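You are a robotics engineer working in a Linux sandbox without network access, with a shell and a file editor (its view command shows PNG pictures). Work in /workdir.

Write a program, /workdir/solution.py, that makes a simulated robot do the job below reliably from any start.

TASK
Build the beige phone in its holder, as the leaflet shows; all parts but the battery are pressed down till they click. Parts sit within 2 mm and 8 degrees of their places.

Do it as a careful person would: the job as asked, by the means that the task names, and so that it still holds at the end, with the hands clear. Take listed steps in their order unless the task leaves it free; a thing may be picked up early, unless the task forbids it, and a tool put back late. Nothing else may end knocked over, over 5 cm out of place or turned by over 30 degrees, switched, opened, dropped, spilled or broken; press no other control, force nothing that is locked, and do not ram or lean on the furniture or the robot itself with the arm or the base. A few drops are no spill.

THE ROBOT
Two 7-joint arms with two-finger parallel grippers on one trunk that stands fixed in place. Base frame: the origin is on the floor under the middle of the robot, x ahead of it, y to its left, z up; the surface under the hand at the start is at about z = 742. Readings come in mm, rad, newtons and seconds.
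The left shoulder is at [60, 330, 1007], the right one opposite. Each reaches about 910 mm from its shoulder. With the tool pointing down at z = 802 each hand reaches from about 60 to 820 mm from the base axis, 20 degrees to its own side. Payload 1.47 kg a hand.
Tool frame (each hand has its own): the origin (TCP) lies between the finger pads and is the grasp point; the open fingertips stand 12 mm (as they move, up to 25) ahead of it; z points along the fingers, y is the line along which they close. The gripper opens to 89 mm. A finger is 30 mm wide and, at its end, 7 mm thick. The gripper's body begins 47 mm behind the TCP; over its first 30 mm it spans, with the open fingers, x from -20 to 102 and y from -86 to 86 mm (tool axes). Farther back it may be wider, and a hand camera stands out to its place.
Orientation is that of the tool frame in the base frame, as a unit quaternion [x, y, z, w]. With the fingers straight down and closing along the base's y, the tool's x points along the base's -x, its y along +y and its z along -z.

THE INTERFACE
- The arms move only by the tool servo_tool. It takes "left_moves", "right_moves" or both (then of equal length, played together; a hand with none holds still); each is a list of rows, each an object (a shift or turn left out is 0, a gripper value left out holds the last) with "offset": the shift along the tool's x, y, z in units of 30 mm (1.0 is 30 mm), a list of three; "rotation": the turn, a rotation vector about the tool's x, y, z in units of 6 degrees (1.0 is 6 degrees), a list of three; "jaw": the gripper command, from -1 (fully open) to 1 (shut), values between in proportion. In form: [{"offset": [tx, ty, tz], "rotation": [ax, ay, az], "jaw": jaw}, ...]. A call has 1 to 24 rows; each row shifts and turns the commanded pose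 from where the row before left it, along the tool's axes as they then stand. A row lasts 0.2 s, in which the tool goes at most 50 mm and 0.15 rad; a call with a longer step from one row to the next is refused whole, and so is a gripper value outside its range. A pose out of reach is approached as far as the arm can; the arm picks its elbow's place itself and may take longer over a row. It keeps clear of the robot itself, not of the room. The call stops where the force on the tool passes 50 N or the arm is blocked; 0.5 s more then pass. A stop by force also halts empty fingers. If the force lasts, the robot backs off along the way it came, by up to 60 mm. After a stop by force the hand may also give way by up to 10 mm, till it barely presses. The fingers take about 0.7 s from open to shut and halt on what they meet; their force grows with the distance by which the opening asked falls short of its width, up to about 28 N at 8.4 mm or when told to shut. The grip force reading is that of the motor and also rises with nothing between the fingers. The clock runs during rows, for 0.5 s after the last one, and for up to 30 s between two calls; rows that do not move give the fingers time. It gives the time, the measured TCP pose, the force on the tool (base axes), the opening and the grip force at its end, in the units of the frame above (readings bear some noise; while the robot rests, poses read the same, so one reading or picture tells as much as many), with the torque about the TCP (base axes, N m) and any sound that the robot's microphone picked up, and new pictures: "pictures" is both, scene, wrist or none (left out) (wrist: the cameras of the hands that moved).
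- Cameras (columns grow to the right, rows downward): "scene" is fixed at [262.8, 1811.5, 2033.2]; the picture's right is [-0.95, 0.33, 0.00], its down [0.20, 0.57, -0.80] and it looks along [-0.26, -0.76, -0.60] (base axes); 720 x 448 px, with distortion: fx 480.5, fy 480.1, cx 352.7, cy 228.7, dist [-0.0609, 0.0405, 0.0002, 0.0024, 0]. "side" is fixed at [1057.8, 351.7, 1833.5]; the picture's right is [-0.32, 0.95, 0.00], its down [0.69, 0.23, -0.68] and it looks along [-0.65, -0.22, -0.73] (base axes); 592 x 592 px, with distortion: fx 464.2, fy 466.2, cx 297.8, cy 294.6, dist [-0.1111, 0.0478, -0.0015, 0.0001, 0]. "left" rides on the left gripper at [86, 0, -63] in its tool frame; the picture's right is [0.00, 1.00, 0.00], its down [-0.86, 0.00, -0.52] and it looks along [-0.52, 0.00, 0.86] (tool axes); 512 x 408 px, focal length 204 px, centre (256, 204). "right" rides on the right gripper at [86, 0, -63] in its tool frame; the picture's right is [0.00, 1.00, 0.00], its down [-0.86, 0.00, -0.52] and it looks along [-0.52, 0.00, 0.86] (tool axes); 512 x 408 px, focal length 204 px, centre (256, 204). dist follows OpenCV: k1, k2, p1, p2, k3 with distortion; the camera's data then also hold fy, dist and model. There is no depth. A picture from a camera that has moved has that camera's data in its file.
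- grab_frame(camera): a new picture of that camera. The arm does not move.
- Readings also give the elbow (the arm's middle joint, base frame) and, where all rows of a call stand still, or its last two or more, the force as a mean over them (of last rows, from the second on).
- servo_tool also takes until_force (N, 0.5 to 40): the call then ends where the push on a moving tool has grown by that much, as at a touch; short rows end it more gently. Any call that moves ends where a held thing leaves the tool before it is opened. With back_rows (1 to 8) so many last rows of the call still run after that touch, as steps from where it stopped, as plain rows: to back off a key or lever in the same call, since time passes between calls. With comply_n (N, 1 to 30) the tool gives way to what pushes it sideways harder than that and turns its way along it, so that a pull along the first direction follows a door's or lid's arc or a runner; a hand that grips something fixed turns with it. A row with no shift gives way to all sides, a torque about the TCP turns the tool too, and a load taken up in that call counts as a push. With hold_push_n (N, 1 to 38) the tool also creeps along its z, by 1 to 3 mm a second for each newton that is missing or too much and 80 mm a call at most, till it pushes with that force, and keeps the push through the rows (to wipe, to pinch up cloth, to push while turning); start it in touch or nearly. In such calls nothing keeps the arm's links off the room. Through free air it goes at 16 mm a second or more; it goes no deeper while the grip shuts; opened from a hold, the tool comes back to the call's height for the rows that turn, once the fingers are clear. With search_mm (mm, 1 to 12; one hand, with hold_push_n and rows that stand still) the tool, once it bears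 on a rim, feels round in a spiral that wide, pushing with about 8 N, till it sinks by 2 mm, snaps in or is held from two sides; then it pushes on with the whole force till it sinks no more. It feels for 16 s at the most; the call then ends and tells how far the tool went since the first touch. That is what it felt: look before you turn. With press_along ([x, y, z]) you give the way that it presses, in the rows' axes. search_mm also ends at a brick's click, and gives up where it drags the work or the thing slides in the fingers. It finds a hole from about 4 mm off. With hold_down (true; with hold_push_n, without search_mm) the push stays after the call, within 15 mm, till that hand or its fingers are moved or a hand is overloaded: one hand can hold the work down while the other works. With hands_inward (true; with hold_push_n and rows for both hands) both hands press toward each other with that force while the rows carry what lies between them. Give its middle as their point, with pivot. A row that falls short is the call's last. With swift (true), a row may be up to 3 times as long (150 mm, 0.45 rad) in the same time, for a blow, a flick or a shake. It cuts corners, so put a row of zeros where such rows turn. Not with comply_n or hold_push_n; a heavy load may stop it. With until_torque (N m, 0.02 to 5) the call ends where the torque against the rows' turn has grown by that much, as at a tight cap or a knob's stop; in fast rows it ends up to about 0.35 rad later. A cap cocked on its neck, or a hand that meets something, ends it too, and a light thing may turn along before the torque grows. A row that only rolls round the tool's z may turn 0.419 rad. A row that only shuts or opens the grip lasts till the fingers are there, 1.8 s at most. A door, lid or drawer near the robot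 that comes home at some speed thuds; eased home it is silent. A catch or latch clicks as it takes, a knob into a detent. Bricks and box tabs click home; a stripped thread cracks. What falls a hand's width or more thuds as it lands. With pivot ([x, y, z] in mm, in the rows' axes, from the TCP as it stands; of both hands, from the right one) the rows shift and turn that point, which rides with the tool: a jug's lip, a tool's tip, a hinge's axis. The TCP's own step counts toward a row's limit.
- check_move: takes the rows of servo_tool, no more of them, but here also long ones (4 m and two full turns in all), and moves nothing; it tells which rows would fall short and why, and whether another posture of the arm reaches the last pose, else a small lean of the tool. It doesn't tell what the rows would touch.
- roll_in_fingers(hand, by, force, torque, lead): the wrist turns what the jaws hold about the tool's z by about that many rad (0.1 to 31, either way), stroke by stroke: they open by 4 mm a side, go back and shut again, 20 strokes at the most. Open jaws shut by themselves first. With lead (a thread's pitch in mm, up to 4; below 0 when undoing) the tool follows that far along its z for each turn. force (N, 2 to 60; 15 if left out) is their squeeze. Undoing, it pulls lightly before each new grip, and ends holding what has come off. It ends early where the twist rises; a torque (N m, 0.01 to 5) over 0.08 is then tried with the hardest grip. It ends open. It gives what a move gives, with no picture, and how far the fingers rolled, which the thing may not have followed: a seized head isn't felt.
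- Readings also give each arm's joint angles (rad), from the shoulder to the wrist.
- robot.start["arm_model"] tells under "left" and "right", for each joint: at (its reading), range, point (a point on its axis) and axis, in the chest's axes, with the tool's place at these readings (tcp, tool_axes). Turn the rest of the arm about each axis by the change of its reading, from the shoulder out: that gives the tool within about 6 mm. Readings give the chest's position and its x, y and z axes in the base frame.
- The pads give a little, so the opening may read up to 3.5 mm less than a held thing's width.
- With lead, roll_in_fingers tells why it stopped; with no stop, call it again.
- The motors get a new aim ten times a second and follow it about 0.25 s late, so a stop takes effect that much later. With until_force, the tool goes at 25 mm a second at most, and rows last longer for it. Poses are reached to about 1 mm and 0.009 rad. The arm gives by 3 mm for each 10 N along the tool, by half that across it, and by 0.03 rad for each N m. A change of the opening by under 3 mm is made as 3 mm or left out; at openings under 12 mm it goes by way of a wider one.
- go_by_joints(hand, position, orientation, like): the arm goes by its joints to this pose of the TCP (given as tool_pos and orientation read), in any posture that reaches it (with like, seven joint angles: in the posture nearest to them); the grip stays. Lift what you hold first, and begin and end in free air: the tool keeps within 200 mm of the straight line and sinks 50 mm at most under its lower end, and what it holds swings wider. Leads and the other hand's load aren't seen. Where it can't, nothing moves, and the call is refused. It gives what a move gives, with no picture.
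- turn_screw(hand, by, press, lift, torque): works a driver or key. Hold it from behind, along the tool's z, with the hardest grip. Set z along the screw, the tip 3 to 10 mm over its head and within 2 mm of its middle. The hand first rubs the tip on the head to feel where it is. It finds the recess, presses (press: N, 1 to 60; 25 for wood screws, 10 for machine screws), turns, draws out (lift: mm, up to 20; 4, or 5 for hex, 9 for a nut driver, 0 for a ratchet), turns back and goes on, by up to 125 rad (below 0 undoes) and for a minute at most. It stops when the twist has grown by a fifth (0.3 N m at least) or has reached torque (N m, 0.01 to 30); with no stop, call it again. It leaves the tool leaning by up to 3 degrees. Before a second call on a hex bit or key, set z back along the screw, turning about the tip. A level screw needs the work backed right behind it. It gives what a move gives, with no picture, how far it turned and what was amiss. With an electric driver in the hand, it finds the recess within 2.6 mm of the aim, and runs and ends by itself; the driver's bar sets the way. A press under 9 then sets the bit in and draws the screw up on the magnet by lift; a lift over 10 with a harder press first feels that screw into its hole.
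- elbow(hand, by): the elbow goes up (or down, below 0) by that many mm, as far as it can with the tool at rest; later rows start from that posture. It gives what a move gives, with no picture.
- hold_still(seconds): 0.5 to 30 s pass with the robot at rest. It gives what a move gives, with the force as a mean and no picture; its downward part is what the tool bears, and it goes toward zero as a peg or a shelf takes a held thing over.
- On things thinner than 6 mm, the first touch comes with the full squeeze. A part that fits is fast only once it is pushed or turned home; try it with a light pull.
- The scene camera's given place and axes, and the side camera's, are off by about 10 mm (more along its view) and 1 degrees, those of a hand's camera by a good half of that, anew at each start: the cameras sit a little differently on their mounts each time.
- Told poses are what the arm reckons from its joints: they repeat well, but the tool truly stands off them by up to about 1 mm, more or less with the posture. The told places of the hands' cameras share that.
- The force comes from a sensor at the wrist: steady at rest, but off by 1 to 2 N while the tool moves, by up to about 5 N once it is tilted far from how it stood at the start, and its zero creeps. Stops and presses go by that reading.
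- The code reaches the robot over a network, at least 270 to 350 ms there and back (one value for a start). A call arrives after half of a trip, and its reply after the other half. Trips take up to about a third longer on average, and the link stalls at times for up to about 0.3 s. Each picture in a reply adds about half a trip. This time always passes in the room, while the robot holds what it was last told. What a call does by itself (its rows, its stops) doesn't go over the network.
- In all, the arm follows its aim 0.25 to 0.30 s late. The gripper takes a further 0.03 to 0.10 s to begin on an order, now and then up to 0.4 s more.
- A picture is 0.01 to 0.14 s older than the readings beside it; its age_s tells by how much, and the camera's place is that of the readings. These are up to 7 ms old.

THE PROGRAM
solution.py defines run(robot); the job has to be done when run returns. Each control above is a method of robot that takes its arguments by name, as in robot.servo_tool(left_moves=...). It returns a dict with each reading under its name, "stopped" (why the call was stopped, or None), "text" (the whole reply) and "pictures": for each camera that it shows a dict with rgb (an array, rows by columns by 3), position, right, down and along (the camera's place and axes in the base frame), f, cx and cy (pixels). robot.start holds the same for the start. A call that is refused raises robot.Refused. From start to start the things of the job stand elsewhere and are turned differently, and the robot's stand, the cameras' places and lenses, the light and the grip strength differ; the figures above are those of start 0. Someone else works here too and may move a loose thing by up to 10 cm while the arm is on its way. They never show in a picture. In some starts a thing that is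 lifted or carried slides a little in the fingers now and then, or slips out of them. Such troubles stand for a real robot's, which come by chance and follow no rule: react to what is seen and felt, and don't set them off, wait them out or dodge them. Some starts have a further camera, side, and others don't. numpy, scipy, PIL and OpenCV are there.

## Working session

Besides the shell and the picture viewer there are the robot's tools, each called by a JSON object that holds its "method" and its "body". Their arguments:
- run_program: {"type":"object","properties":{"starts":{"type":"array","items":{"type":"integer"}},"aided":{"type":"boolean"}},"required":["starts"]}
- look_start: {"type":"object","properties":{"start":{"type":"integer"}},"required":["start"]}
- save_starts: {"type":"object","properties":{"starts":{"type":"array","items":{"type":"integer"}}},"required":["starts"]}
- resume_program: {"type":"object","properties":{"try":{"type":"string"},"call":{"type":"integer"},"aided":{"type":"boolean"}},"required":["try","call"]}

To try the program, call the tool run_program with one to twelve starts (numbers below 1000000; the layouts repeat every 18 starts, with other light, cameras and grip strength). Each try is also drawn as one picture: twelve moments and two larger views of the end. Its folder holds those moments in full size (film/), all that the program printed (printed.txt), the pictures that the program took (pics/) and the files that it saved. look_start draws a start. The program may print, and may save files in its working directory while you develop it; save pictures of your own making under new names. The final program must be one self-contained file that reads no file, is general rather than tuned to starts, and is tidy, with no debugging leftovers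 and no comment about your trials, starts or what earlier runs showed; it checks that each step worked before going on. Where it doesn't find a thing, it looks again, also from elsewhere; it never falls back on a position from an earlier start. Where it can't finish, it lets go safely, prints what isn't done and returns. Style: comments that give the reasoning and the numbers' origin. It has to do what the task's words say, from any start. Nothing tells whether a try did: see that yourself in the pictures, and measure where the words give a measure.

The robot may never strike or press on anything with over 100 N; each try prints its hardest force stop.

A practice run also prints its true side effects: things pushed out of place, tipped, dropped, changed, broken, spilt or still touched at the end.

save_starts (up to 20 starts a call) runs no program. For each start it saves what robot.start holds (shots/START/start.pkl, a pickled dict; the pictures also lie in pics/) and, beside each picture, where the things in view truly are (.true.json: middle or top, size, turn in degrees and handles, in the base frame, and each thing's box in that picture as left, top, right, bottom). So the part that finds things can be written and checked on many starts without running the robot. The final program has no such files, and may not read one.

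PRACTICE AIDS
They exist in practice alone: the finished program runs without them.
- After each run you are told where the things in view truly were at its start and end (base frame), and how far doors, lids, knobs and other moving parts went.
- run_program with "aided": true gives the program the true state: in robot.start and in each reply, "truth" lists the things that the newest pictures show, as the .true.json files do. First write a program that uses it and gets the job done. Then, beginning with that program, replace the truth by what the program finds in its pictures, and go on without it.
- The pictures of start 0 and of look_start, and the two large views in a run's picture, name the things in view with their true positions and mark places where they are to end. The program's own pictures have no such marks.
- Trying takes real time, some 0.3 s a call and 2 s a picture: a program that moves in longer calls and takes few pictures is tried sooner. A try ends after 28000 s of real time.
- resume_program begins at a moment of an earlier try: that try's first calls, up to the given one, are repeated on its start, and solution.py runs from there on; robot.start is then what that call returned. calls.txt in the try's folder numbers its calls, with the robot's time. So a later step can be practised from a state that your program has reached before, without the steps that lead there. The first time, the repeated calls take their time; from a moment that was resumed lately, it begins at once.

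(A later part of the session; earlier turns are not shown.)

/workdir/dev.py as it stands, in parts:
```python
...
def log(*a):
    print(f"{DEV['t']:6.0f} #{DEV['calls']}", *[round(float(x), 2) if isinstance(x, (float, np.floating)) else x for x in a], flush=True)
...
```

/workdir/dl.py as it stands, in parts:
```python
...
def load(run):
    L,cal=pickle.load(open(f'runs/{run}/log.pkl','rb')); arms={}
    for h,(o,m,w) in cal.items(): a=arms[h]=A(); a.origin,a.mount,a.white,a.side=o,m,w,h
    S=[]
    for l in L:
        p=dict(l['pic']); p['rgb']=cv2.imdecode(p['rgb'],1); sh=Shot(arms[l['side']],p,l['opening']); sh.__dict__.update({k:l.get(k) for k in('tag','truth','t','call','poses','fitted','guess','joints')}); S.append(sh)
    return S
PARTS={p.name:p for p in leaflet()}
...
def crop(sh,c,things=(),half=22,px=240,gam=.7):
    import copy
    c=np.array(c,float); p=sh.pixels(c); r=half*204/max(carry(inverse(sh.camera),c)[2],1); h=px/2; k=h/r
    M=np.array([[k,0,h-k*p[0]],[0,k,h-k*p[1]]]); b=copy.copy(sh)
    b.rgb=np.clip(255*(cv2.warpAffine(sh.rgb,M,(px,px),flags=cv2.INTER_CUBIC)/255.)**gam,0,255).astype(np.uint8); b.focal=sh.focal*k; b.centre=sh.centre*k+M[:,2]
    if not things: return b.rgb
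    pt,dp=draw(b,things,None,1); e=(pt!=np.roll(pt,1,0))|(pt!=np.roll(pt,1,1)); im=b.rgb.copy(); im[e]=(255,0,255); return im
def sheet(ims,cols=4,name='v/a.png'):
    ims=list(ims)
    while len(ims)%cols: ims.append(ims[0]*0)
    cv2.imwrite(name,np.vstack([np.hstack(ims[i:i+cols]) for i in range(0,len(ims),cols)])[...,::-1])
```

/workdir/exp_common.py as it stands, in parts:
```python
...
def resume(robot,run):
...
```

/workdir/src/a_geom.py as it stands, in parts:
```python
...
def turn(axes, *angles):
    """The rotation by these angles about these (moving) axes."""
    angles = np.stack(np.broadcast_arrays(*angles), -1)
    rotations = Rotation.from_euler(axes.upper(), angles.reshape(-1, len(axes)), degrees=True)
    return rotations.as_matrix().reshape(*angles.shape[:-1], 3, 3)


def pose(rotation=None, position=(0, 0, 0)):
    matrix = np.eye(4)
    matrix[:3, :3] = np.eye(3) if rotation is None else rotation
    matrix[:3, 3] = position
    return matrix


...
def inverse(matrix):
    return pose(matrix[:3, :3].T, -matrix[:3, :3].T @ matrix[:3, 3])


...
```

```bash
cd /workdir; sed -n 1,14p /tmp/top.txt | cut -c1-100; sed -n '/STATE battery/,$p' runs/018_start4/out.txt | cut -c1-190
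```

```text
%Cpu(s):  0.0 us,  2.4 sy,  0.0 ni, 97.6 id,  0.0 wa,  0.0 hi,  0.0 si,  0.0 st 
MiB Mem :   3984.7 total,   3776.8 free,    281.5 used,    101.0 buff/cache     
MiB Swap:      0.0 total,      0.0 free,      0.0 used.   3703.2 avail Mem 

  PID USER      PR  NI    VIRT    RES    SHR S  %CPU  %MEM     TIME+ COMMAND
    1 root      10 -10   65484  13552  10132 S   0.0   0.3   1:05.43 process_a+
    2 root      20   0       0      0      0 S   0.0   0.0   0:00.00 kthreadd
    3 root      20   0       0      0      0 S   0.0   0.0   0:00.00 pool_work+
    4 root       0 -20       0      0      0 I   0.0   0.0   0:00.00 kworker/R+
    5 root       0 -20       0      0      0 I   0.0   0.0   0:00.00 kworker/R+
    6 root       0 -20       0      0      0 I   0.0   0.0   0:00.00 kworker/R+
    7 root       0 -20       0      0      0 I   0.0   0.0   0:00.00 kworker/R+
%Cpu(s): 65.9 us, 34.1 sy,  0.0 ni,  0.0 id,  0.0 wa,  0.0 hi,  0.0 si,  0.0 st 
MiB Mem :   3984.7 total,   2410.1 free,   1457.5 used,    346.3 buff/cache     
   946 #487 STATE battery
   960 #492 close battery [-110.5   87.2    6.7] -5 t0 score 6.2 err [-0.3  0.5 -0.6] yaw 0 true tilt 0 exp 6.2 other 6.2 mark [np.float32(0.32651567), np.float32(0.041177273)]
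   960 #492 MOVE battery right cost 0.0 w 58 pick [-95.   0.  -0.] put [-90.   0.  -0.] tw 102 100 tip [ 0.  -0.   3.5] goal [ -0.5 -11.   23.5] 0
   972 #500   grip battery miss [0.5 0.2 0.2] width 58.0 / 58
   981 #505   touch -0.3 off [ 0.1  0.8 -0.3]
   982 #506   down battery err [ 0.3  1.6 -0.1] yaw -0 true tilt 0
   985 #508 STATE battery
   996 #513 close battery [ -0.2 -10.7  24.7] 0 t0 score 0.6 err [0.5 1.1 1.4] yaw 0 true tilt 0 exp 0.6 other 0.7 mark [np.float32(0.2770977), np.float32(0.01555872)]
   998 #514   FITTED battery err [0.2 0.8 0.2] yaw 0 true tilt 0
   998 #514 STATE flex cable
  1003 #515 park right 4.52 [ -0. -36. -14. 142.  -8.  74.   1.]
  1006 #516 unwind left [ 30.   6.   7. 124.  -1.  49.   1.]
  1017 #521 close flex cable [-169.3 -166.9   -1. ] 12 t2 score 4.8 err [-0.1  0.7  0.1] yaw 0 true tilt 1 exp 4.8 other 4.8 mark 
  1017 #521 MOVE flex cable left cost 0.43 w 14 pick [102.   1.  -2.] put [90.  0. -0.] tw -21 -8 tip [ -0.  -12.    2.8] goal [  3.5 -11.   27.5] 0
  1030 #527   grip flex cable miss [ 0.  -0.3  0.6] width 14.0 / 14
  1041 #533   touch -0.98 off [ 0.2  0.1 -0.9]
  1042 #534   down flex cable err [-0.4 -0.6 -0.3] yaw 0 true tilt 2
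  1045 #536 STATE flex cable
  1056 #541 close flex cable [  3.6 -10.8  26.3] 0 t0 score 2.4 err [-0.5 -0.5  0.4] yaw 0 true tilt 0 exp 2.4 other 2.4 mark 
  1069 #548   press flex cable left cost 0.0 [-165.    0.   -0.] at [ 0.3 -0.1 -0.3] [ 0.1 -0.3  0.7]
  1070 #549       [ 0.3 -0.1 -0.4] [ 0.1 -0.7  2.2]
  1072 #550       [ 0.3  0.1 -0.5] [ 0.2 -1.3  4.2]
  1074 #551       [ 0.2 -0.2 -0.6] [ 0.2 -0.6  6.5]
  1076 #552       [ 0.1 -0.1 -0.7] [ 0.3 -1.4  8.3]
  1077 #553       [ 0.2 -0.2 -0.7] [ 0.1 -1.4  9.7]
  1079 #554       [ 0.2 -0.2 -0.8] [-0.1 -1.8 11.1]
  1081 #555 HEARD snap
  1081 #555       [ 0.4 -0.4 -2. ] [ 0.7 -2.5 13.1]
  1085 #558   FITTED flex cable err [0.1 0.  1.1] yaw 0 true tilt 0
  1085 #558 STATE lower cover
  1099 #563 close lower cover [192.8 -55.8   1.3] -17 t5 score 6.9 err [-0.2 -0.5 -0.5] yaw 0 true tilt 4 exp 6.9 other 6.9 mark 
  1099 #563 MOVE lower cover left cost 0.29 w 52 pick [73. -2. -5.] put [90.  0. -0.] tw -7 -9 tip [ 0.  -0.   4.5] goal [  1.2 -63.3  26.5] 0
  1108 #568   grip lower cover miss [ 0.2 -0.1 -0.5] width 51.5 / 52
  1117 #572   touch -0.58 off [-1.4  1.1 -0.6]
  1118 #573   down lower cover err [ 0.   0.4 -0.9] yaw -0 true tilt 2
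  1121 #575 STATE lower cover
  1131 #580 close lower cover [ -0.  -62.4  25.3] 3 t0 score 2.5 err [ 0.2  0.3 -0.5] yaw 0 true tilt 0 exp 2.5 other 2.5 mark 
  1143 #587   press lower cover left cost 0.02 [180.   0.  -0.] at [0.4 0.6 0.7] [ 0.  -0.3  0.7]
  1144 #588       [0.8 0.5 0.8] [-0.5  0.2  1.9]
  1146 #589       [0.7 0.5 0.7] [-0.3 -0.9  4.6]
  1148 #590       [0.6 0.8 0.5] [ 0.7 -1.6  7.9]
  1150 #591       [0.6 0.8 0.3] [ 0.2 -1.5  9.2]
  1151 #592       [0.6 0.7 0.3] [-0.5 -1.2 10.3]
  1153 #593       [0.6 0.7 0.2] [ 0.4 -1.2 11.6]
  1155 #594       [0.4 0.8 0.1] [ 0.7 -3.  15.2]
  1157 #595       [0.5 0.6 0.1] [-0.7 -1.3 15.7]
  1158 #596       [0.6 0.5 0. ] [ 0.2 -0.7 17.1]
  1160 #597       [ 0.6  0.5 -0.1] [ 0.2 -1.3 18.6]
  1162 #598 HEARD snap
  1162 #598       [ 0.4  0.1 -1.2] [ 0.4 -2.4 20.8]
  1166 #601   FITTED lower cover err [ 1.4 -0.7  0.2] yaw -3 true tilt 0
  1166 #601 STATE upper cover
  1174 #605 close upper cover [  25.9 -203.9   -0.3] -99 t0 score 3.9 err [-0.6  0.2  0.8] yaw -1 true tilt 3 exp 3.9 other 3.9 mark 
  1174 #605 MOVE upper cover left cost 0.0 w 45 pick [81.  0. -0.] put [180.   0.  -0.] tw -18 83 tip [0.  0.  4.5] goal [10.5 52.5 26.5] 0
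  1187 #611   grip upper cover miss [-0.3 -0.1 -0.2] width 0.0 / 45
  1191 #613 TROUBLE the fingers did not close on the upper cover as they should
  1191 #613 STATE upper cover
  1201 #618 close upper cover [  38.1 -206.9   -1. ] -102 t2 score 3.6 err [-0.5  0.7  0.1] yaw 0 true tilt 3 exp 3.5 other 3.6 mark 
  1211 #623 close upper cover [  37.8 -207.1   -0.3] -102 t0 score 3.8 err [-0.7  0.5  0.8] yaw -0 true tilt 3 exp 3.8 other 3.8 mark 
  1211 #623 MOVE upper cover left cost 0.0 w 45 pick [78.  0. -0.] put [180.   0.  -0.] tw -19 83 tip [0. 0. 4.] goal [10.5 52.5 26.5] 0
  1224 #628   grip upper cover miss [0.1 0.4 0.2] width 0.0 / 45
  1228 #630 TROUBLE the fingers did not close on the upper cover as they should
  1228 #630 STATE upper cover
  1238 #635 close upper cover [  44.7 -208.6   -1.2] -103 t3 score 3.7 err [-0.9  0.4 -0.1] yaw -0 true tilt 3 exp 3.7 other 3.7 mark 
  1238 #635 MOVE upper cover left cost 0.07 w 45 pick [77.  3. -0.] put [180.   0.  -0.] tw -20 83 tip [0.  0.  4.5] goal [10.5 52.5 26.5] 0
  1252 #641   grip upper cover miss [ 0.5  0.1 -0.3] width 0.0 / 45
  1255 #643 TROUBLE the fingers did not close on the upper cover as they should
  1255 #643 STATE upper cover
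  1262 #647 close upper cover [  62.8 -210.5   -1.1] -102 t3 score 3.2 err [-1.2 -0.1 -0. ] yaw 1 true tilt 3 exp 3.2 other 3.1 mark 
  1271 #651 close upper cover [  62.8 -210.9   -0.3] -103 t0 score 3.7 err [-1.2 -0.3  0.8] yaw 0 true tilt 3 exp 3.7 other 3.7 mark 
  1271 #651 MOVE upper cover left cost 0.0 w 45 pick [77. -0. -0.] put [180.   0.  -0.] tw -16 83 tip [0. 0. 4.] goal [10.5 52.5 26.5] 0
  1281 #655   grip upper cover miss [ 0.  -0.1  0.5] width 45.4 / 45
  1291 #660   touch -0.0 off [-1.6  0.   0. ]
  1292 #661   down upper cover err [-0.2 -0.1  0.6] yaw 0 true tilt 0
  1295 #663 STATE upper cover
  1306 #668 close upper cover [ 8.5 52.4 25.3] -3 t0 score 3.2 err [-0.7 -0.2 -0.6] yaw 1 true tilt 0 exp 3.2 other 3.2 mark 
  1317 #674   press upper cover left cost 0.03 [75.  0. -0.] at [0.1 1.1 0.6] [ 0.  -0.2  0.2]
  1319 #675       [0.1 1.1 0.5] [ 0.1 -0.5  1.8]
  1320 #676       [-0.   0.9  0.4] [0.4 0.5 4.1]
  1322 #677       [-0.   1.2  0.3] [ 0.2 -2.4  6.6]
  1324 #678       [0.1 1.1 0.3] [ 0.3 -1.1  7.4]
  1326 #679       [0.1 1.  0.3] [-0.2 -0.   8.2]
  1327 #680       [0.1 1.  0.2] [-0.1 -0.8  9.6]
  1329 #681       [0.2 1.1 0.1] [-0.1 -2.6 12.6]
  1331 #682       [ 0.1  1.1 -0.1] [ 0.6 -2.3 13.7]
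  1332 #683       [ 0.1  1.  -0.1] [ 0.1 -1.5 14.6]
  1334 #684       [ 0.1  0.7 -0.2] [ 0.1  0.5 14.8]
  1336 #685 HEARD snap
  1336 #685       [-0.   0.5 -1.1] [ 0.4 -2.5 17.7]
  1340 #688   FITTED upper cover err [ 1.4 -0.1  0.1] yaw 3 true tilt 0
  1340 #688 STATE back shell
  1353 #693 close back shell [-226.9  -13.3   -0.3] 17 t0 score 5.1 err [ 0.2 -1.1  0.3] yaw 0 true tilt 0 exp 5.1 other 5.1 mark 
  1353 #693 MOVE back shell left cost 0.5 w 38 pick [-163.   -0.   -0.] put [180.   0.  -0.] tw 78 82 tip [ 0.  -6.  14.5] goal [ 0.   0.  26.5] 0
  1367 #698   grip back shell miss [ 0.  -0.5 -0.6] width 37.1 / 38
  1376 #703   touch 4.3 off [ 0.7 -0.4  4.3]
  1377 #704   down back shell err [ 0.1 -2.1 -0.6] yaw 0 true tilt 0
  1380 #706 STATE back shell
  1390 #712 close back shell [-0.8 -0.1 24.7] -1 t0 score 6.0 err [ 0.  -0.4  0.3] yaw 1 true tilt 0 exp 6.0 other 6.0 mark 
  1402 #718   press back shell left cost 0.04 [180.   0.  -0.] at [-0.5 -0.3 -0.6] [-0.4  0.1  0.1]
  1404 #719       [-0.5  0.1 -1. ] [ 0.  -0.5  2.9]
  1406 #720       [-0.6  0.4 -1. ] [ 0.6 -0.7  4.7]
  1407 #721       [-0.6  0.4 -1. ] [ 0.2 -0.4  5.9]
  1409 #722       [-0.5  0.4 -1.1] [ 0.3 -1.3  7.5]
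  1411 #723       [-0.5  0.4 -1.1] [-0.3 -0.7  8.5]
  1412 #724       [-0.4  0.4 -1.2] [-0.1 -2.4 11.7]
  1414 #725       [-0.5  0.4 -1.2] [ 0.7 -2.4 13. ]
  1416 #726       [-0.4  0.3 -1.2] [ 0.1 -1.9 13.9]
  1418 #727       [-0.3  0.2 -1.2] [ 0.3 -1.  15.9]
  1419 #728       [-0.3  0.2 -1.3] [ 0.4 -1.8 17.5]
  1421 #729       [-0.2  0.1 -1.3] [-0.2 -1.  18.5]
  1423 #730       [-0.3  0.  -1.3] [ 0.5 -0.4 19.6]
  1424 #731       [-0.3  0.1 -1.4] [ 0.8 -2.1 22.6]
  1426 #732 HEARD snap
  1426 #732       [-0.3 -0.2 -2. ] [ 0.2 -1.5 22.9]
  1430 #735   FITTED back shell err [ 0.1 -1.   1.6] yaw 0 true tilt 0
  1430 #735 STATE camera window
  1446 #742 close camera window [ -30.6 -154.6    7.1] 180 t0 score 5.2 err [-0.5 -0.1 -0.4] yaw -0 true tilt 0 exp 5.2 other 5.2 mark 
  1446 #742 MOVE camera window left cost 0.0 w 38 pick [180.   0.  -0.] put [180.   0.  -0.] tw 75 80 tip [-0.  -0.  -0.2] goal [-24.  55.  35.] 0
  1461 #749   grip camera window miss [-0.3 -0.3 -0. ] width 37.4 / 38
  1470 #753   touch -1.3 off [ 0.6 -0.3 -1.3]
  1471 #754   down camera window err [-0.8 -0.1 -0.8] yaw 0 true tilt 0
  1474 #756 STATE camera window
  1484 #761 close camera window [-22.8  54.9  33.8] -179 t0 score 5.5 err [-0.1  0.1  0.2] yaw -0 true tilt 0 exp 5.5 other 5.5 mark 
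  1496 #768   press camera window left cost 0.0 [120.   0.  -0.] at [-0.   0.6  0.2] [0.1 0.  0.7]
  1498 #769       [0.1 0.6 0. ] [ 0.1 -0.2  2.1]
  1500 #770       [ 0.1  0.6 -0.1] [-0.3 -0.1  4.9]
  1501 #771       [ 0.1  0.8 -0.2] [ 0.9 -1.2  6.6]
  1503 #772       [ 0.1  0.7 -0.2] [ 0.5 -0.9  7.7]
  1505 #773       [ 0.1  0.7 -0.3] [ 0.6 -1.6  9.1]
  1506 #774       [ 0.2  0.6 -0.3] [ 0.1 -1.   9.9]
  1508 #775       [ 0.3  0.8 -0.3] [ 0.3 -2.5 12.7]
  1510 #776       [ 0.4  0.6 -0.3] [ 0.3 -0.7 13. ]
  1512 #777 HEARD snap
  1512 #777       [ 0.3  0.2 -1.2] [ 0.3 -1.4 13.7]
  1516 #780   FITTED camera window err [-2.  -0.5  1. ] yaw 0 true tilt 0
  1521 #781 park left 2.47 [ -1. -35. -13. 141.  -8.  74.  -0.]
  1521 #781 END cpu 90.19
```

View /workdir/runs/018_start4/film.png

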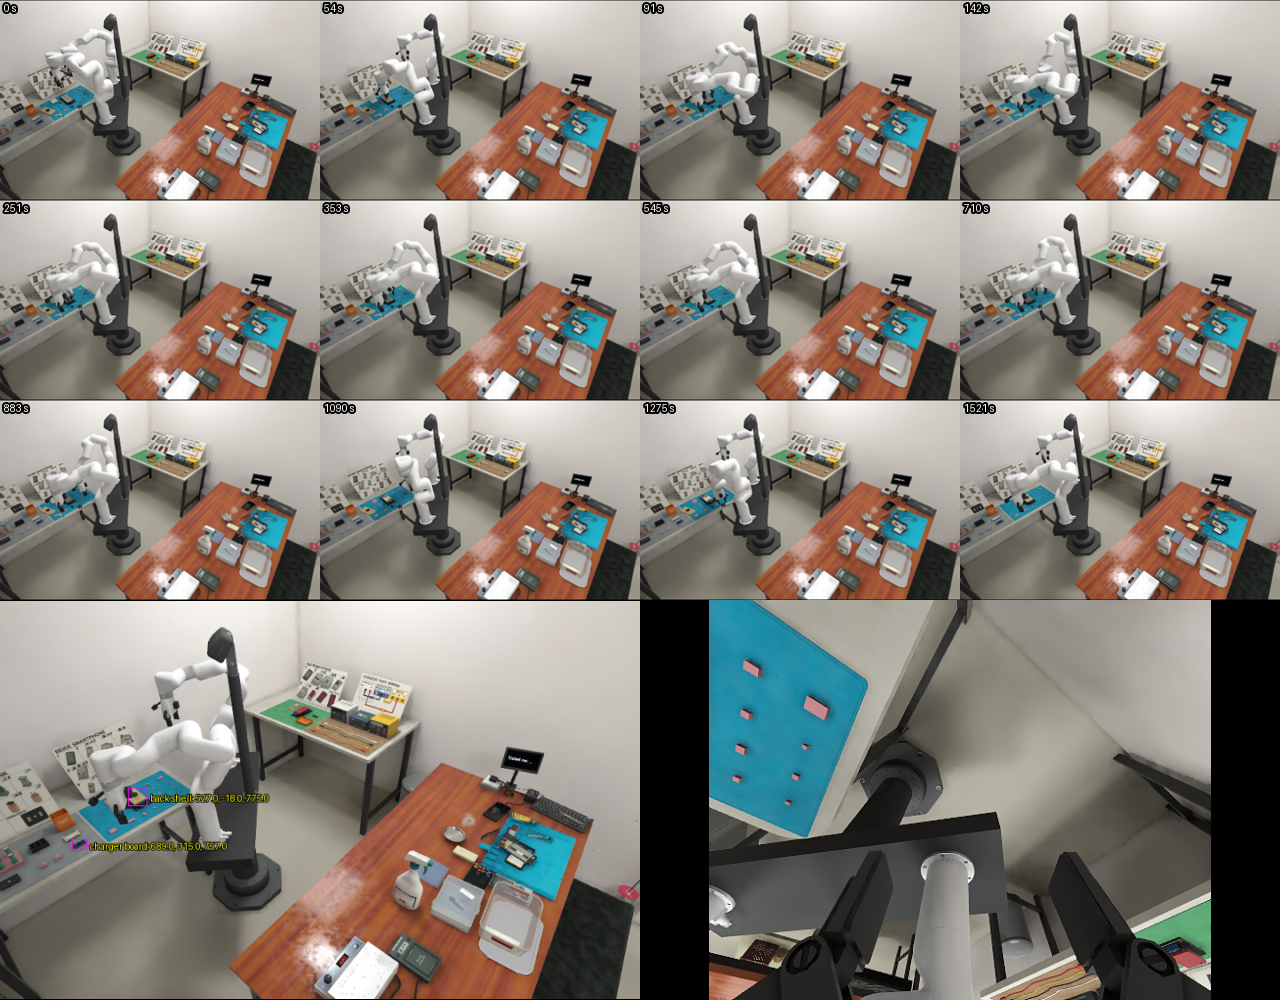

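```bash
cd /workdir; cat > lg.sh <<'E'
#!/bin/bash
# lg.sh RUN [FROM_REGEX] [N]: the log without the routine lines
sed -n "/${2:-.}/,\$p" runs/$1/out.txt | grep -v '^ *[0-9]* #[0-9]*       \[\|STATE\|HEARD snap\|#[0-9]* park\|#[0-9]* unwind\|#[0-9]* elbow\|#[0-9]* cal \|  press \|  down ' | sed 's/  */ /g; s/np.float32(\([0-9.]\{4\}\)[0-9]*)/\1/g; s/ mark $//; s/true tilt/tt/; s/\[ /[/g; s/ \]/]/g' | cut -c1-${W:-175} | head -${3:-60}
E
chmod +x lg.sh; ./lg.sh 018_start10 'STATE vibr' 22; echo; ./lg.sh 018_start16 'STATE flex' 30
```

```text
 970 #482 close vibration motor [-35.9 81. 8.6] 14 t0 score 0.8 err [-0.4 1.4 0.2] yaw -0 tt 0 exp 0.8 other 0.8
 1002 #498 sought vibration motor [-32.8 -84. 11.3] 37 t121 score 3.6 err [3.8 -165.6 0.8] yaw 0 tt 0 
 1019 #506 close vibration motor [-44.9 -73.4 12.3] 28 t139 score 1.3 err [-8.1 -153.9 -0.1] yaw -0 tt 0 (old) exp -1.0 other 1.3
 1019 #506 sought vibration motor [-44.4 -69.1 12.1] 15 t130 score 2.7 err [-8.2 -150.7 1.2] yaw -0 tt 0 (old) 
 1032 #512 close vibration motor [-38.8 -51.9 26.2] 138 t125 score 0.9 err [-3.9 -133.3 14.4] yaw -0 tt 0 (old) exp 0.9 other 0.9
 1043 #516 SHORT right [-2.5 -2.6 -0.6] 0.47 [41. 51.4 -5.1 70.8 -2.3 49.7 39.2]
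 1054 #522 SHORT right [-1.7 -2.7 -0.4] 0.52 [52.2 4.2 -9.8 146.4 -15.1 22.5 56.3]
 1131 #569 survey back shell [-225.6 30.6 -0.2] 161 t0 score 5.0 err [0.1 -1.7 0.9] yaw -1 tt 0 
 1131 #569 survey battery [-105.4 85.9 6.7] 0 t0 score 6.3 err [0.2 0.8 0.3] yaw -0 tt 0 
 1131 #569 survey upper cover [170.5 -161.8 -0.3] 60 t0 score 6.4 err [0.4 0.6 0.3] yaw 0 tt 0 
 1131 #569 survey lower cover [-126.8 -106. -1.7] -99 t12 score 6.7 err [0.7 0.7 0.9] yaw 0 tt 10 
 1131 #569 survey flex cable [-99.7 -10.5 3.2] 124 t0 score 4.4 err [0. 0.3 0.8] yaw -0 tt 0 
 1131 #569 survey camera window [20.4 -149.6 5.8] 152 t23 score 4.8 err [-0.1 0.4 0.7] yaw 0 tt 23 
 1131 #569 survey vibration motor [-35.9 81.1 8.2] 15 t0 score 2.1 err [-0.3 1.1 1.1] yaw 0 tt 0 (old) 
 1131 #569 sought vibration motor [-35.9 81. 8.2] 8 t0 score 2.0 err [-0.3 1. 1.1] yaw 0 tt 0 (old) 
 1161 #576 close vibration motor [0.1 96.6 10.5] 0 t90 score 1.9 err [35.6 14.7 -0.1] yaw -0 tt 0 exp 1.1 other 1.9
 1171 #581 close vibration motor [-0.1 87.8 24.] 29 t90 score 0.0 err [36.5 6.2 13.4] yaw 0 tt 0 exp -1.6 other 0.0
 1171 #581 sought vibration motor [-35.9 81.1 8.3] -19 t0 score 2.0 err [-0.3 1.1 1.1] yaw -0 tt 0 
 1185 #587 close vibration motor [-35.8 80.9 8.7] 11 t0 score 0.8 err [-0.3 1.3 0.3] yaw 0 tt 0 exp 0.8 other 0.7
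Not done: the vibration motor is not to be found.
 1185 #587 END cpu 86.72

 1025 #519 close flex cable [-147.9 -46.3 -0.1] 178 t0 score 5.3 err [0.3 -0.9 0.1] yaw -0 tt 0 exp 5.3 other 5.3
 1025 #519 MOVE flex cable left cost 0.0 w 14 pick [88. 0. -0.] put [90. 0. -0.] tw -22 -7 tip [-0. 0. 3.2] goal [3.5 -11. 27.5] 0
 1037 #525 grip flex cable miss [0.4 0.3 -0.1] width 0.0 / 14
 1040 #527 TROUBLE the fingers did not close on the flex cable as they should
 1049 #531 close flex cable [-153. -46.5 6.8] 179 t90 score 1.0 err [-0.1 -0.3 -0.1] yaw 1 tt 90 exp -0.9 other 1.0
 1082 #546 sought flex cable [-153.1 -46.1 7.2] 177 t90 score 1.3 err [-0.2 0. 0.3] yaw -1 tt 90 
 1102 #553 close flex cable [-153.4 -46.3 6.7] 177 t90 score 2.8 err [-0.5 -0.2 -0.2] yaw -1 tt 90 exp 2.8 other 2.3
 1102 #553 direct inf detour inf
 1102 #553 TROUBLE there is no way to grip the flex cable
 1109 #557 close flex cable [-153.3 -46. 6.7] 177 t90 score 2.8 err [-0.4 0.1 -0.2] yaw -1 tt 90 exp 2.8 other 2.8
 1109 #557 direct inf detour inf
 1109 #557 TROUBLE there is no way to grip the flex cable
 1117 #561 close flex cable [-153.6 -46.1 6.7] 177 t90 score 2.8 err [-0.7 0.1 -0.2] yaw -1 tt 90 exp 2.8 other 2.3
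 1117 #561 direct inf detour inf
 1117 #561 TROUBLE there is no way to grip the flex cable
 1125 #565 close flex cable [-153.6 -46.2 6.8] 177 t90 score 2.8 err [-0.7 -0. -0.1] yaw -1 tt 90 exp 2.8 other 2.3
 1125 #565 direct inf detour inf
 1125 #565 TROUBLE there is no way to grip the flex cable
 1133 #569 close flex cable [-153.5 -46.2 6.7] 177 t90 score 2.8 err [-0.6 -0.1 -0.2] yaw -1 tt 90 exp 2.8 other 2.3
 1133 #569 direct inf detour inf
 1133 #569 TROUBLE there is no way to grip the flex cable
 1141 #573 close flex cable [-153.5 -46.1 6.8] 177 t90 score 2.8 err [-0.6 0.1 -0.] yaw -1 tt 90 exp 2.8 other 2.4
 1141 #573 direct inf detour inf
 1141 #573 TROUBLE there is no way to grip the flex cable
 1148 #577 close flex cable [-153.5 -46.3 6.7] 177 t90 score 2.8 err [-0.6 -0.1 -0.1] yaw -1 tt 90 exp 2.8 other 2.3
 1148 #577 direct inf detour inf
 1148 #577 TROUBLE there is no way to grip the flex cable
 1157 #581 close flex cable [-153.5 -46.2 6.7] 177 t90 score 2.8 err [-0.6 -0. -0.1] yaw -1 tt 90 exp 2.8 other 2.3
 1157 #581 direct inf detour inf
 1157 #581 TROUBLE there is no way to grip the flex cable
```

```bash
cd /workdir; ./lg.sh 018_start5 'STATE front' 42; echo; ./lg.sh 018_start6 'STATE main cam' 30
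```

```text
 380 #176 close front camera [140.8 90.1 5.2] -97 t180 score 7.2 err [-0.6 -0.2 -0.5] yaw -0 tt 180 exp 7.2 other 7.2 mark [0.08, 0.00]
 380 #176 direct inf detour 11.02
 380 #176 MOVE front camera left cost 11.02 w 8 pick [-7. -9. -0.] put [180. 66. -0.] tw -101 103 tip [-0. -7.5 2.9] goal [148.2 40. 7.2] 105
 390 #182 grip front camera miss [-0.1 -0.3 -0.6] width 0.0 / 8
 393 #184 TROUBLE the fingers did not close on the front camera as they should
 404 #189 close front camera [140. 92.6 5.2] -176 t180 score 6.9 err [-0.6 0.1 -0.5] yaw -0 tt 180 exp 6.9 other 6.9 mark [0.08, 0.00]
 404 #189 direct inf detour 10.84
 404 #189 MOVE front camera right cost 10.84 w 8 pick [-86. -9. -0.] put [80. 66. -0.] tw 114 -104 tip [-0. -7.5 2.9] goal [159.4 36.8 7.2] 105
 428 #198 grip front camera miss [0.1 -0.2 -0.6] width 7.9 / 8
 439 #201 STOP stopped in row 12 (right hand): the held thing left the tool; the commanded pose is now the measured one
 439 #201 TROUBLE the front camera slipped out of the fingers
 457 #209 close front camera [155.9 41.4 4.] 62 t90 score -6.5 err [-61.3 2.8 -0.5] yaw -5 tt 90 exp -6.5 other -inf
 492 #226 sought front camera [94.2 188.3 4.6] -138 t120 score 5.2 err [-122.7 150.2 -0.8] yaw -25 tt 90 
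 512 #233 close front camera [77.9 195.8 3.3] -69 t81 score 2.4 err [-139.6 155.3 -0.7] yaw 44 tt 90 (old) exp 2.3 other 2.4
 527 #238 close front camera [85.4 199.3 4.9] 36 t132 score 0.1 err [-129.3 157.4 -1.4] yaw -31 tt 90 (old) exp -0.4 other 0.1
 527 #238 sought front camera [95.4 187. 4.6] 41 t121 score 5.4 err [-121.5 149. -0.8] yaw -26 tt 90 (old) 
 544 #244 close front camera [101.1 203.1 4.2] -1 t136 score 0.0 err [-113.4 161.3 -2.2] yaw 22 tt 90 (old) exp -0.7 other 0.0 mark [0.08, 0.00]
 638 #298 survey back shell [-205.4 21.6 -0.3] -9 t0 score 5.5 err [-1.1 -1.5 0.2] yaw -1 tt 0 
 638 #298 survey battery [-101.8 89.6 6.7] 0 t0 score 6.4 err [-0.6 0. -0.2] yaw 0 tt 0 
 638 #298 survey lower cover [-175.2 -122.2 -2.2] 144 t10 score 7.2 err [-0.9 0. -0.2] yaw -0 tt 10 
 638 #298 survey flex cable [-88.8 -42.5 1.9] 8 t8 score 4.9 err [-0.7 0.2 -0.1] yaw -0 tt 8 
 638 #298 survey upper cover [-274.3 -131. -0.2] 108 t0 score 3.0 err [-0. -0.5 -0.2] yaw 0 tt 0 
 638 #298 survey camera window [-110.3 -145.6 7.3] 173 t0 score 4.2 err [-0.8 -0.4 -0.3] yaw -0 tt 0 
 638 #298 survey speaker box [8.5 -189.1 0.3] 5 t0 score 7.0 err [-0.8 -0.1 -0.2] yaw 0 tt 0 
 638 #298 survey main camera [60.1 133.1 0.2] -2 t0 score 6.5 err [-0.6 0.3 -0.3] yaw 1 tt 0 (old) 
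 638 #298 survey wide camera [-133.8 -37.5 0.] -9 t0 score 6.2 err [-0.9 -0.5 0.1] yaw 0 tt 0 (old) 
 638 #298 survey earpiece [107.5 -46.9 3.8] 165 t90 score 4.2 err [-0.7 -0.4 -0.1] yaw -0 tt 90 
 638 #298 survey headphone socket [114.9 -124.4 7.1] 0 t0 score 5.5 err [-1.1 0.2 -0.4] yaw 0 tt 0 
 638 #298 survey vibration motor [239.9 -177.4 -0.1] -11 t0 score 5.7 err [-0.6 -0.5 0.2] yaw 0 tt 0 
 638 #298 survey front camera [214. 42.3 4.] -5 t90 score 4.6 err [-1.1 0. 0.] yaw 18 tt 90 (old) 
 638 #298 sought front camera [214. 42.2 3.9] -5 t90 score 4.6 err [-1.1 0. -0.] yaw 18 tt 90 (old) 
 671 #305 close front camera [213.9 41.9 4.2] -5 t90 score 4.6 err [-1.1 -0.7 -0.2] yaw 18 tt 90 exp 4.6 other 4.3
 671 #305 direct inf detour 2.45
 671 #305 MOVE front camera right cost 2.45 w 8 pick [-95. -3. -0.] put [80. 66. -0.] tw 104 -104 tip [-0. -3.1 14.1] goal [174.8 38.8 1.7] 21
 682 #309 grip front camera miss [0.1 -0.4 -0.4] width 7.9 / 8
 699 #316 touch -0.08 off [180.1 -31.1 -23.4]
 721 #327 close front camera [173.5 38.4 -0.2] 169 t0 score 6.5 err [-0.9 -0.8 -0.8] yaw -1 tt 0 exp 6.5 other 6.5 mark [0.53, 0.08]
 721 #327 MOVE front camera left cost 1.41 w 8 pick [79. 9. -0.] put [90. 9. -0.] tw -17 -20 tip [-0. -9. 2.7] goal [-5.5 69.5 25.] 0
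 738 #335 grip front camera miss [0.1 -0.5 0.1] width 7.9 / 8
 747 #339 touch -0.38 off [-0. 0.3 -0.4]
 761 #347 close front camera [-5.6 71.4 24.7] -179 t0 score 4.4 err [-0.7 0.2 -0.5] yaw -0 tt 3 exp 4.4 other 4.2 mark [0.56, 0.08]
 813 #375 close front camera [-5.4 69. 24.7] 179 t0 score 4.1 err [-1.1 -0.1 0.5] yaw -1 tt 0 exp 4.1 other 4.0 mark [0.89, 0.08]

 730 #367 close main camera [-15.1 173.3 4.8] 180 t180 score 5.4 err [-0.4 0.6 -1.3] yaw -0 tt 180 exp 5.4 other 5.4
 730 #367 direct inf detour 5.56
 730 #367 MOVE main camera right cost 5.56 w 14 pick [-90. -12. -0.] put [80. 66. -0.] tw 110 -102 tip [-0. -6. 3.8] goal [159.3 110.9 8.6] 102
 739 #372 grip main camera miss [0.3 -0.2 -0.6] width 14.0 / 14
 755 #378 touch 0.3 off [183.6 45.5 -16.]
 772 #387 close main camera [158.9 110.1 7.1] -10 t90 score 3.1 err [-0.3 1.2 -0.5] yaw -0 tt 90 exp 3.1 other 3.0
 772 #387 direct inf detour 15.19
 772 #387 MOVE main camera right cost 15.19 w 14 pick [-100. -0. 0.] put [-100. -0. -0.] tw 107 107 tip [0. 7. 3.] goal [159.3 110.8 7.] 90
 777 #389 SHORT right [35.1 -11.8 13.8] 65.16 [-14.2 75.9 77.7 83.3 106.9 -94.7 -175.1]
 779 #390 MISS right [35.1 -11.9 27.1] 65.16 [-14.1 75.8 77.6 83.3 106.9 -94.6 -175.1] 106.74 216.99 [-100.1 -0. 0.]
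 797 #400 grip main camera miss [-0.6 0.5 -0.6] width 14.0 / 14
 806 #406 touch -0.0 off [182.7 45.8 -18.]
 825 #415 close main camera [158.1 111.8 6.8] 170 t90 score 3.2 err [-0.4 0.8 -0.8] yaw -0 tt 90 exp 3.2 other 3.2
 825 #415 direct inf detour 18.19
 825 #415 MOVE main camera right cost 18.19 w 14 pick [-100. -0. 0.] put [-100. -0. -0.] tw 107 107 tip [-0. -2.5 3.] goal [159.3 110.8 7.] 90
 841 #421 grip main camera miss [-0.5 0.3 0.4] width 14.0 / 14
 847 #425 touch 0.19 off [183.2 45.3 -17.8]
 866 #434 close main camera [158.7 110.4 7.1] 171 t90 score 3.1 err [0.1 0.8 -0.5] yaw 1 tt 90 exp 3.1 other 3.1
 866 #434 direct inf detour 21.2
 866 #434 MOVE main camera right cost 21.2 w 14 pick [-99. -0. 0.] put [-100. -0. -0.] tw 108 107 tip [0. 0. 3.] goal [159.3 110.8 7.] 90
 882 #440 grip main camera miss [0.4 -0.4 0.3] width 14.0 / 14
 888 #444 touch -0.25 off [183.7 45.8 -18.3]
 907 #453 close main camera [158.8 111. 7.3] 168 t90 score 3.0 err [-0.3 0.7 -0.3] yaw -0 tt 90 exp 3.0 other 3.0
 907 #453 direct inf detour 24.17
 907 #453 MOVE main camera right cost 24.17 w 14 pick [-102. -0. 0.] put [-100. -0. -0.] tw 105 107 tip [-0. -7. 3.] goal [159.3 110.8 7.] 90
 922 #458 grip main camera miss [0.1 0.3 -0.2] width 14.0 / 14
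 931 #464 touch 0.5 off [183. 45.9 -17.5]
 950 #473 close main camera [158.8 111.5 7.3] 170 t90 score 3.0 err [-0.4 1.2 -0.3] yaw -0 tt 90 exp 3.0 other 3.0
 950 #473 direct inf detour 27.19
 950 #473 MOVE main camera right cost 27.19 w 14 pick [-100. -0. 0.] put [-100. -0. -0.] tw 107 107 tip [-0. -3.5 3.] goal [159.3 110.8 7.] 90
```

```bash
cd /workdir
sed -n '/#347 close/,$p' runs/018_start5/out.txt | cut -c1-150 | awk 'NR<6 || (NR>18 && NR<36)'; tail -3 runs/018_start5/out.txt | cut -c1-200; export OMP_NUM_THREADS=1; cat > t27.py <<'E'
from dl import *
import collections
R=collections.defaultdict(list); Q=collections.defaultdict(list)
for run in sys.argv[1:]:
    L,cal=pickle.load(open(f'runs/{run}/log.pkl','rb')); done=set()
    for l in L:
        o=cal[l['side']][0]
        if l['tag'].startswith('FITTED'):
            n=l['tag'][7:]; t=l['truth'].get(n)
            if t and t['t']==l['t']: T=inverse(o)@pose(turn('z',t['yaw']),t['centre']); R[n].append([*T[:2,3],t['centre'][2]-742,t['foot_top_z'][0]-742,t['foot_top_z'][1]-742])
    st=pickle.load(open(f'runs/{run}/states.pkl','rb'))
    for line in open(f'runs/{run}/out.txt'):
        m=re.search(r'close (.*?) \[(.*?)\]',line)
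        if m:
            p=np.array(m[2].split(),float)
            if np.linalg.norm(p[:2]-PARTS[m[1]].seat[:2,3])<3: Q[m[1]].append(p-PARTS[m[1]].seat[:3,3])
for n,p in PARTS.items():
    if R[n]: r=np.array(R[n]); print(f'{n:17}',len(r),'true-seat',r[:,:2].mean(0)-p.seat[:2,3],'sd',r[:,:2].std(0),'foot/top',r[:,3:].mean(0),'seat z',p.seat[2,3],'| seen',np.mean(Q[n],0),np.std(Q[n],0))
E
sed -i '1a import re' t27.py; python3 t27.py 018_start{4,5,6,10,13,16}
```

```text
   761 #347 close front camera [-5.6 71.4 24.7] -179 t0 score 4.4 err [-0.7  0.2 -0.5] yaw -0 true tilt 3 exp 4.4 other 4.2 mark [np.float32(0.564662)
   775 #353   press front camera left cost 4.18 [15.  0. 10.] at [-0.3  0.1  0.3] [-0.2 -0.3  1. ]
   776 #354       [ 0.  -0.6  0.4] [ 0.4 -1.   2.6]
   778 #355       [ 0.  -0.9  0.3] [ 0.5 -0.5  3.6]
   780 #356       [-0.1 -0.6  0.2] [ 0.7 -1.4  5.1]
   813 #375 MOVE front camera left cost 1.43 w 8 pick [89. 12. -0.] put [90. 12. -0.] tw -21 -20 tip [ -0.  -10.5   3.5] goal [-5.5 69.5 25. ] 0
   825 #380   grip front camera miss [0.4 0.2 0.1] width 7.9 / 8
   832 #384   touch -0.6 off [ 0.1  0.1 -0.6]
   833 #385   down front camera err [-0.4 -0.1  0.2] yaw 0 true tilt 0
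   836 #387 STATE front camera
   846 #392 close front camera [-5.7 69.4 24.7] -179 t0 score 4.0 err [-0.7 -0.4  0.5] yaw 1 true tilt 0 exp 4.0 other 4.1 mark [np.float32(0.67900467
   860 #399   press front camera left cost 4.18 [15.  0. 10.] at [ 0.3  0.1 -0.1] [0.4 0.  3.2]
   862 #400       [ 0.1  0.5 -0.4] [ 1.  -2.4  5.1]
   864 #401       [ 0.1  0.3 -0.5] [ 1.  -1.6  5.9]
   865 #402       [ 0.3  0.1 -0.6] [0.  0.2 6. ]
   867 #403       [ 0.4 -0.  -1.1] [ 0.2 -0.4  7.7]
   868 #404       [ 0.4 -0.2 -1.3] [ 0.3 -0.7  8.1]
   870 #405       [ 0.3  0.1 -1.7] [ 0.5 -1.3  9.1]
   872 #406       [ 0.4  0.1 -1.8] [ 0.9 -2.2 10.6]
   874 #407       [ 0.4 -0.  -1.9] [ 0.8 -0.9 11.3]
   875 #408       [ 0.4 -0.2 -2.1] [ 0.1  0.1 12.9]
   877 #409       [ 0.5 -0.  -2.2] [ 0.4 -2.2 14.6]
  1096 #526   down front camera err [-0.5  0.2  0.8] yaw -2 true tilt 0
Not done: the front camera is not in its place.
  1099 #528 END cpu 83.57
port board        6 true-seat [ 0.1 -0.1] sd [0.7 0.7] foot/top [23. 28.] seat z 23.5 | seen [0.2 0.  1.3] [0.2 0.2 0.2]
main board        6 true-seat [-0.  -0.2] sd [0.7 0.8] foot/top [23. 28.] seat z 23.5 | seen [-0.2 -0.1  1.4] [0.3 0.2 0.2]
front camera      5 true-seat [-0.  -0.3] sd [0.5 1.1] foot/top [23. 29.] seat z 23.5 | seen [-0.1 -0.   1.2] [0.2 0.6 0.1]
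earpiece          5 true-seat [-0.  -0.2] sd [0.7 0.9] foot/top [23. 29.] seat z 23.5 | seen [0.1 0.1 1.2] [0.2 0.2 0. ]
wide camera       5 true-seat [-0.1 -0.1] sd [0.7 0.7] foot/top [23. 30.] seat z 23.5 | seen [-0.2  0.2  1.7] [0.1 0.4 0.2]
main camera       4 true-seat [-0.1  0.1] sd [0.8 0.6] foot/top [23. 31.] seat z 23.5 | seen [-0.1  0.1  1.4] [0.3 0.3 0.2]
speaker box       4 true-seat [-0.2 -0.1] sd [0.7 0.8] foot/top [23. 29.] seat z 23.5 | seen [-0.1  0.1  1.5] [0.3 0.3 0.2]
headphone socket  4 true-seat [-0.2  0. ] sd [0.8 0.6] foot/top [23. 29.] seat z 23.5 | seen [-0.  -0.1  1.5] [0.3 0.4 0.2]
vibration motor   3 true-seat [-0.3 -0.1] sd [0.6 1. ] foot/top [23. 28.] seat z 23.5 | seen [-0.5 -0.   1.4] [0.1 0.3 0.3]
battery           3 true-seat [-1.   0.1] sd [0.6 1. ] foot/top [23. 29.] seat z 23.5 | seen [-0.1  0.3  1.2] [0.4 0.3 0. ]
flex cable        2 true-seat [-0.6 -0.2] sd [0.5 0.1] foot/top [25. 31.] seat z 26.0 | seen [0.2 0.1 0.3] [0.1 0.  0. ]
lower cover       2 true-seat [-2.   0.5] sd [0.6 0.1] foot/top [25. 31.] seat z 25.0 | seen [-1.1  1.   0. ] [0.1 0.1 0.3]
upper cover       2 true-seat [-1.4  0.1] sd [0.1 0. ] foot/top [25. 31.] seat z 25.0 | seen [-1.8 -0.4  0.2] [0.2 0.3 0.1]
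back shell        2 true-seat [-0.2  1. ] sd [0. 0.] foot/top [23.  42.5] seat z 25.0 | seen [-0.7 -0.1 -0.3] [0.1 0.1 0. ]
camera window     2 true-seat [1.6 0.1] sd [0.4 0.4] foot/top [33. 36.] seat z 33.5 | seen [ 1.  -0.2  0.3] [0.2 0.1 0.1]
```

```bash
cd /workdir; sed -n '/#353 /,/#372/p' runs/018_start5/out.txt | cut -c1-110 | awk 'NR%2'; sed -n '/#409 /,$p' runs/018_start5/out.txt | grep -v "^ *[0-9]* #[0-9]*       \[" | cut -c1-140| head -24; grep -h "press\b\|  press" runs/018_start*/out.txt | awk '{print}' | grep -v "cost 0\.\|cost 1\." | cut -c1-130; export OMP_NUM_THREADS=1; cat > t28.py <<'E'
from dl import *
S=load('018_start5'); X=[s for s in S if s.t>740 and 'front' in s.tag]
sheet([crop(s,(-5.5,69.5,27),(),16,300,.7) for s in X[:12]],4)
print([(s.tag,int(s.t)) for s in X[:12]])
E
python3 t28.py
```

```text
   775 #353   press front camera left cost 4.18 [15.  0. 10.] at [-0.3  0.1  0.3] [-0.2 -0.3  1. ]
   778 #355       [ 0.  -0.9  0.3] [ 0.5 -0.5  3.6]
   781 #357       [ 0.  -0.5  0.2] [ 0.9 -1.4  6. ]
   785 #359       [-0.1 -0.8  0. ] [ 0.3 -0.8  8.3]
   788 #361       [-0.1 -0.9  0. ] [ 0.5 -0.5 10.4]
   791 #363       [-0.1 -0.7 -0.3] [ 0.1 -1.6 13.7]
   794 #365       [-0.1 -0.9 -0.3] [ 0.5 -1.2 15.6]
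   798 #367       [-0.1 -0.7 -0.4] [ 1.  -1.4 18.3]
   813 #375 close front camera [-5.4 69.  24.7] 179 t0 score 4.1 err [-1.1 -0.1  0.5] yaw -1 true tilt 0 exp 4
   825 #380   grip front camera miss [0.4 0.2 0.1] width 7.9 / 8
   833 #385   down front camera err [-0.4 -0.1  0.2] yaw 0 true tilt 0
   846 #392 close front camera [-5.7 69.4 24.7] -179 t0 score 4.0 err [-0.7 -0.4  0.5] yaw 1 true tilt 0 exp 4
   862 #400       [ 0.1  0.5 -0.4] [ 1.  -2.4  5.1]
   865 #402       [ 0.3  0.1 -0.6] [0.  0.2 6. ]
   868 #404       [ 0.4 -0.2 -1.3] [ 0.3 -0.7  8.1]
   872 #406       [ 0.4  0.1 -1.8] [ 0.9 -2.2 10.6]
   875 #408       [ 0.4 -0.2 -2.1] [ 0.1  0.1 12.9]
   878 #410       [ 0.4 -0.5 -2.5] [ 0.5 -1.4 15.4]
   882 #412       [ 0.4 -0.6 -2.6] [ 0.7 -0.2 16.9]
   887 #415 STATE front camera
   898 #420 MOVE front camera left cost 1.43 w 8 pick [89. 12. -0.] put [90. 12. -0.] tw -21 -20 tip [ -0.  -1
   918 #430   touch -0.5 off [ 0.1  0.2 -0.5]
   922 #433 STATE front camera
   947 #445   press front camera left cost 4.18 [15.  0. 10.] at [-0.5  0.4  0. ] [-0.1 -0.5  1. ]
   950 #447       [-0.5  0.3 -0.4] [ 0.4 -1.   3.9]
   954 #449       [-0.5  0.1 -0.9] [ 0.7 -1.   5.9]
   957 #451       [-0.3  0.1 -1.4] [0.1 0.  7.5]
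   960 #453       [-0.1  0.1 -2. ] [ 0.4 -1.4  9.9]
   964 #455       [-0.1 -0.  -2.1] [ 0.7 -0.3 11.4]
   967 #457       [ 0.1  0.1 -2.4] [ 0.5 -2.  14.5]
   970 #459       [-0.1  0.1 -2.3] [ 0.7 -1.7 16.6]
   984 #466 close front camera [-5.7 68.9 24.7] 180 t0 score 3.5 err [-1.4 -0.2  0.5] yaw -0 true tilt 0 exp 3
   996 #470   grip front camera miss [0.  0.3 0.1] width 7.9 / 8
  1003 #475   down front camera err [-0.8 -0.1  0.7] yaw 0 true tilt 0
  1019 #483 close front camera [-5.9 69.5 24.7] -179 t0 score 4.2 err [-0.9 -0.3  0.5] yaw 1 true tilt 0 exp 4
  1034 #491       [ 0.3  0.5 -0.2] [ 0.2 -0.6  2.7]
  1037 #493       [ 0.4  0.7 -0.4] [ 0.4 -0.5  4.8]
  1041 #495       [ 0.6  1.  -1.1] [ 1.  -2.1  7.1]
  1044 #497       [ 0.8  0.6 -1.4] [-0.3 -0.2  8.2]
  1047 #499       [ 0.9  0.5 -1.6] [-0.1 -0.1 10.4]
  1051 #501       [ 0.9  0.7 -1.8] [ 0.8 -2.3 13.9]
  1054 #503       [ 0.8  0.5 -2.4] [ 1.  -2.1 16. ]
  1059 #506 STATE front camera
  1070 #511 MOVE front camera left cost 1.43 w 8 pick [90. 12. -0.] put [90. 12. -0.] tw -21 -20 tip [ -0.  -1
  1095 #525   touch 0.01 off [0.  0.5 0. ]
Not done: the front camera is not in its place.
   887 #415 STATE front camera
   898 #420 close front camera [-5.5 69.1 24.7] 179 t0 score 4.1 err [-1.2  0.1  0.5] yaw -1 true tilt 0 exp 4.1 other 3.9 mark [np.float32(
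   898 #420 MOVE front camera left cost 1.43 w 8 pick [89. 12. -0.] put [90. 12. -0.] tw -21 -20 tip [ -0.  -10.5   3.5] goal [-5.5 69.5 25.
   911 #425   grip front camera miss [ 0.  -0.1 -0.1] width 7.9 / 8
   918 #430   touch -0.5 off [ 0.1  0.2 -0.5]
   919 #431   down front camera err [-0.4 -0.1  0.3] yaw -0 true tilt 1
   922 #433 STATE front camera
   933 #438 close front camera [-5.6 69.5 24.7] 179 t0 score 4.2 err [-0.6 -0.3  0.5] yaw -1 true tilt 0 exp 4.2 other 4.4 mark [np.float32(
   947 #445   press front camera left cost 4.18 [15.  0. 10.] at [-0.5  0.4  0. ] [-0.1 -0.5  1. ]
   974 #461 STATE front camera
   984 #466 close front camera [-5.7 68.9 24.7] 180 t0 score 3.5 err [-1.4 -0.2  0.5] yaw -0 true tilt 0 exp 3.5 other 3.3 mark [np.float32(
   984 #466 MOVE front camera left cost 1.43 w 8 pick [90. 12. -0.] put [90. 12. -0.] tw -21 -20 tip [ -0.  -10.5   3.5] goal [-5.5 69.5 25.
   996 #470   grip front camera miss [0.  0.3 0.1] width 7.9 / 8
  1002 #474   touch -0.1 off [-0.3  0.2 -0.1]
  1003 #475   down front camera err [-0.8 -0.1  0.7] yaw 0 true tilt 0
  1006 #477 STATE front camera
  1019 #483 close front camera [-5.9 69.5 24.7] -179 t0 score 4.2 err [-0.9 -0.3  0.5] yaw 1 true tilt 0 exp 4.2 other 4.2 mark [np.float32(
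  1032 #490   press front camera left cost 4.15 [-150.    0.  -10.] at [0.4 0.7 0.1] [ 0.3 -0.3  1.2]
  1059 #506 STATE front camera
  1070 #511 close front camera [-5.8 69.4 24.9] 180 t0 score 4.0 err [-1.5  0.3  0.7] yaw -2 true tilt 0 exp 4.0 other 4.1 mark [np.float32(
  1070 #511 MOVE front camera left cost 1.43 w 8 pick [90. 12. -0.] put [90. 12. -0.] tw -21 -20 tip [ -0.  -10.5   3.5] goal [-5.5 69.5 25.
  1088 #520   grip front camera miss [0.3 0.6 0.3] width 7.9 / 8
  1095 #525   touch 0.01 off [0.  0.5 0. ]
  1096 #526   down front camera err [-0.5  0.2  0.8] yaw -2 true tilt 0
   775 #353   press front camera left cost 4.18 [15.  0. 10.] at [-0.3  0.1  0.3] [-0.2 -0.3  1. ]
   860 #399   press front camera left cost 4.18 [15.  0. 10.] at [ 0.3  0.1 -0.1] [0.4 0.  3.2]
   947 #445   press front camera left cost 4.18 [15.  0. 10.] at [-0.5  0.4  0. ] [-0.1 -0.5  1. ]
  1032 #490   press front camera left cost 4.15 [-150.    0.  -10.] at [0.4 0.7 0.1] [ 0.3 -0.3  1.2]
[('down:front camera', 747), ('front camera', 754), ('front camera', 761), ('front camera', 806), ('front camera', 812), ('down:front camera', 832), ('front camera', 839), ('front camera', 846), ('front camera', 893), ('front camera', 898), ('down:front camera', 919), ('front camera', 926)]
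```

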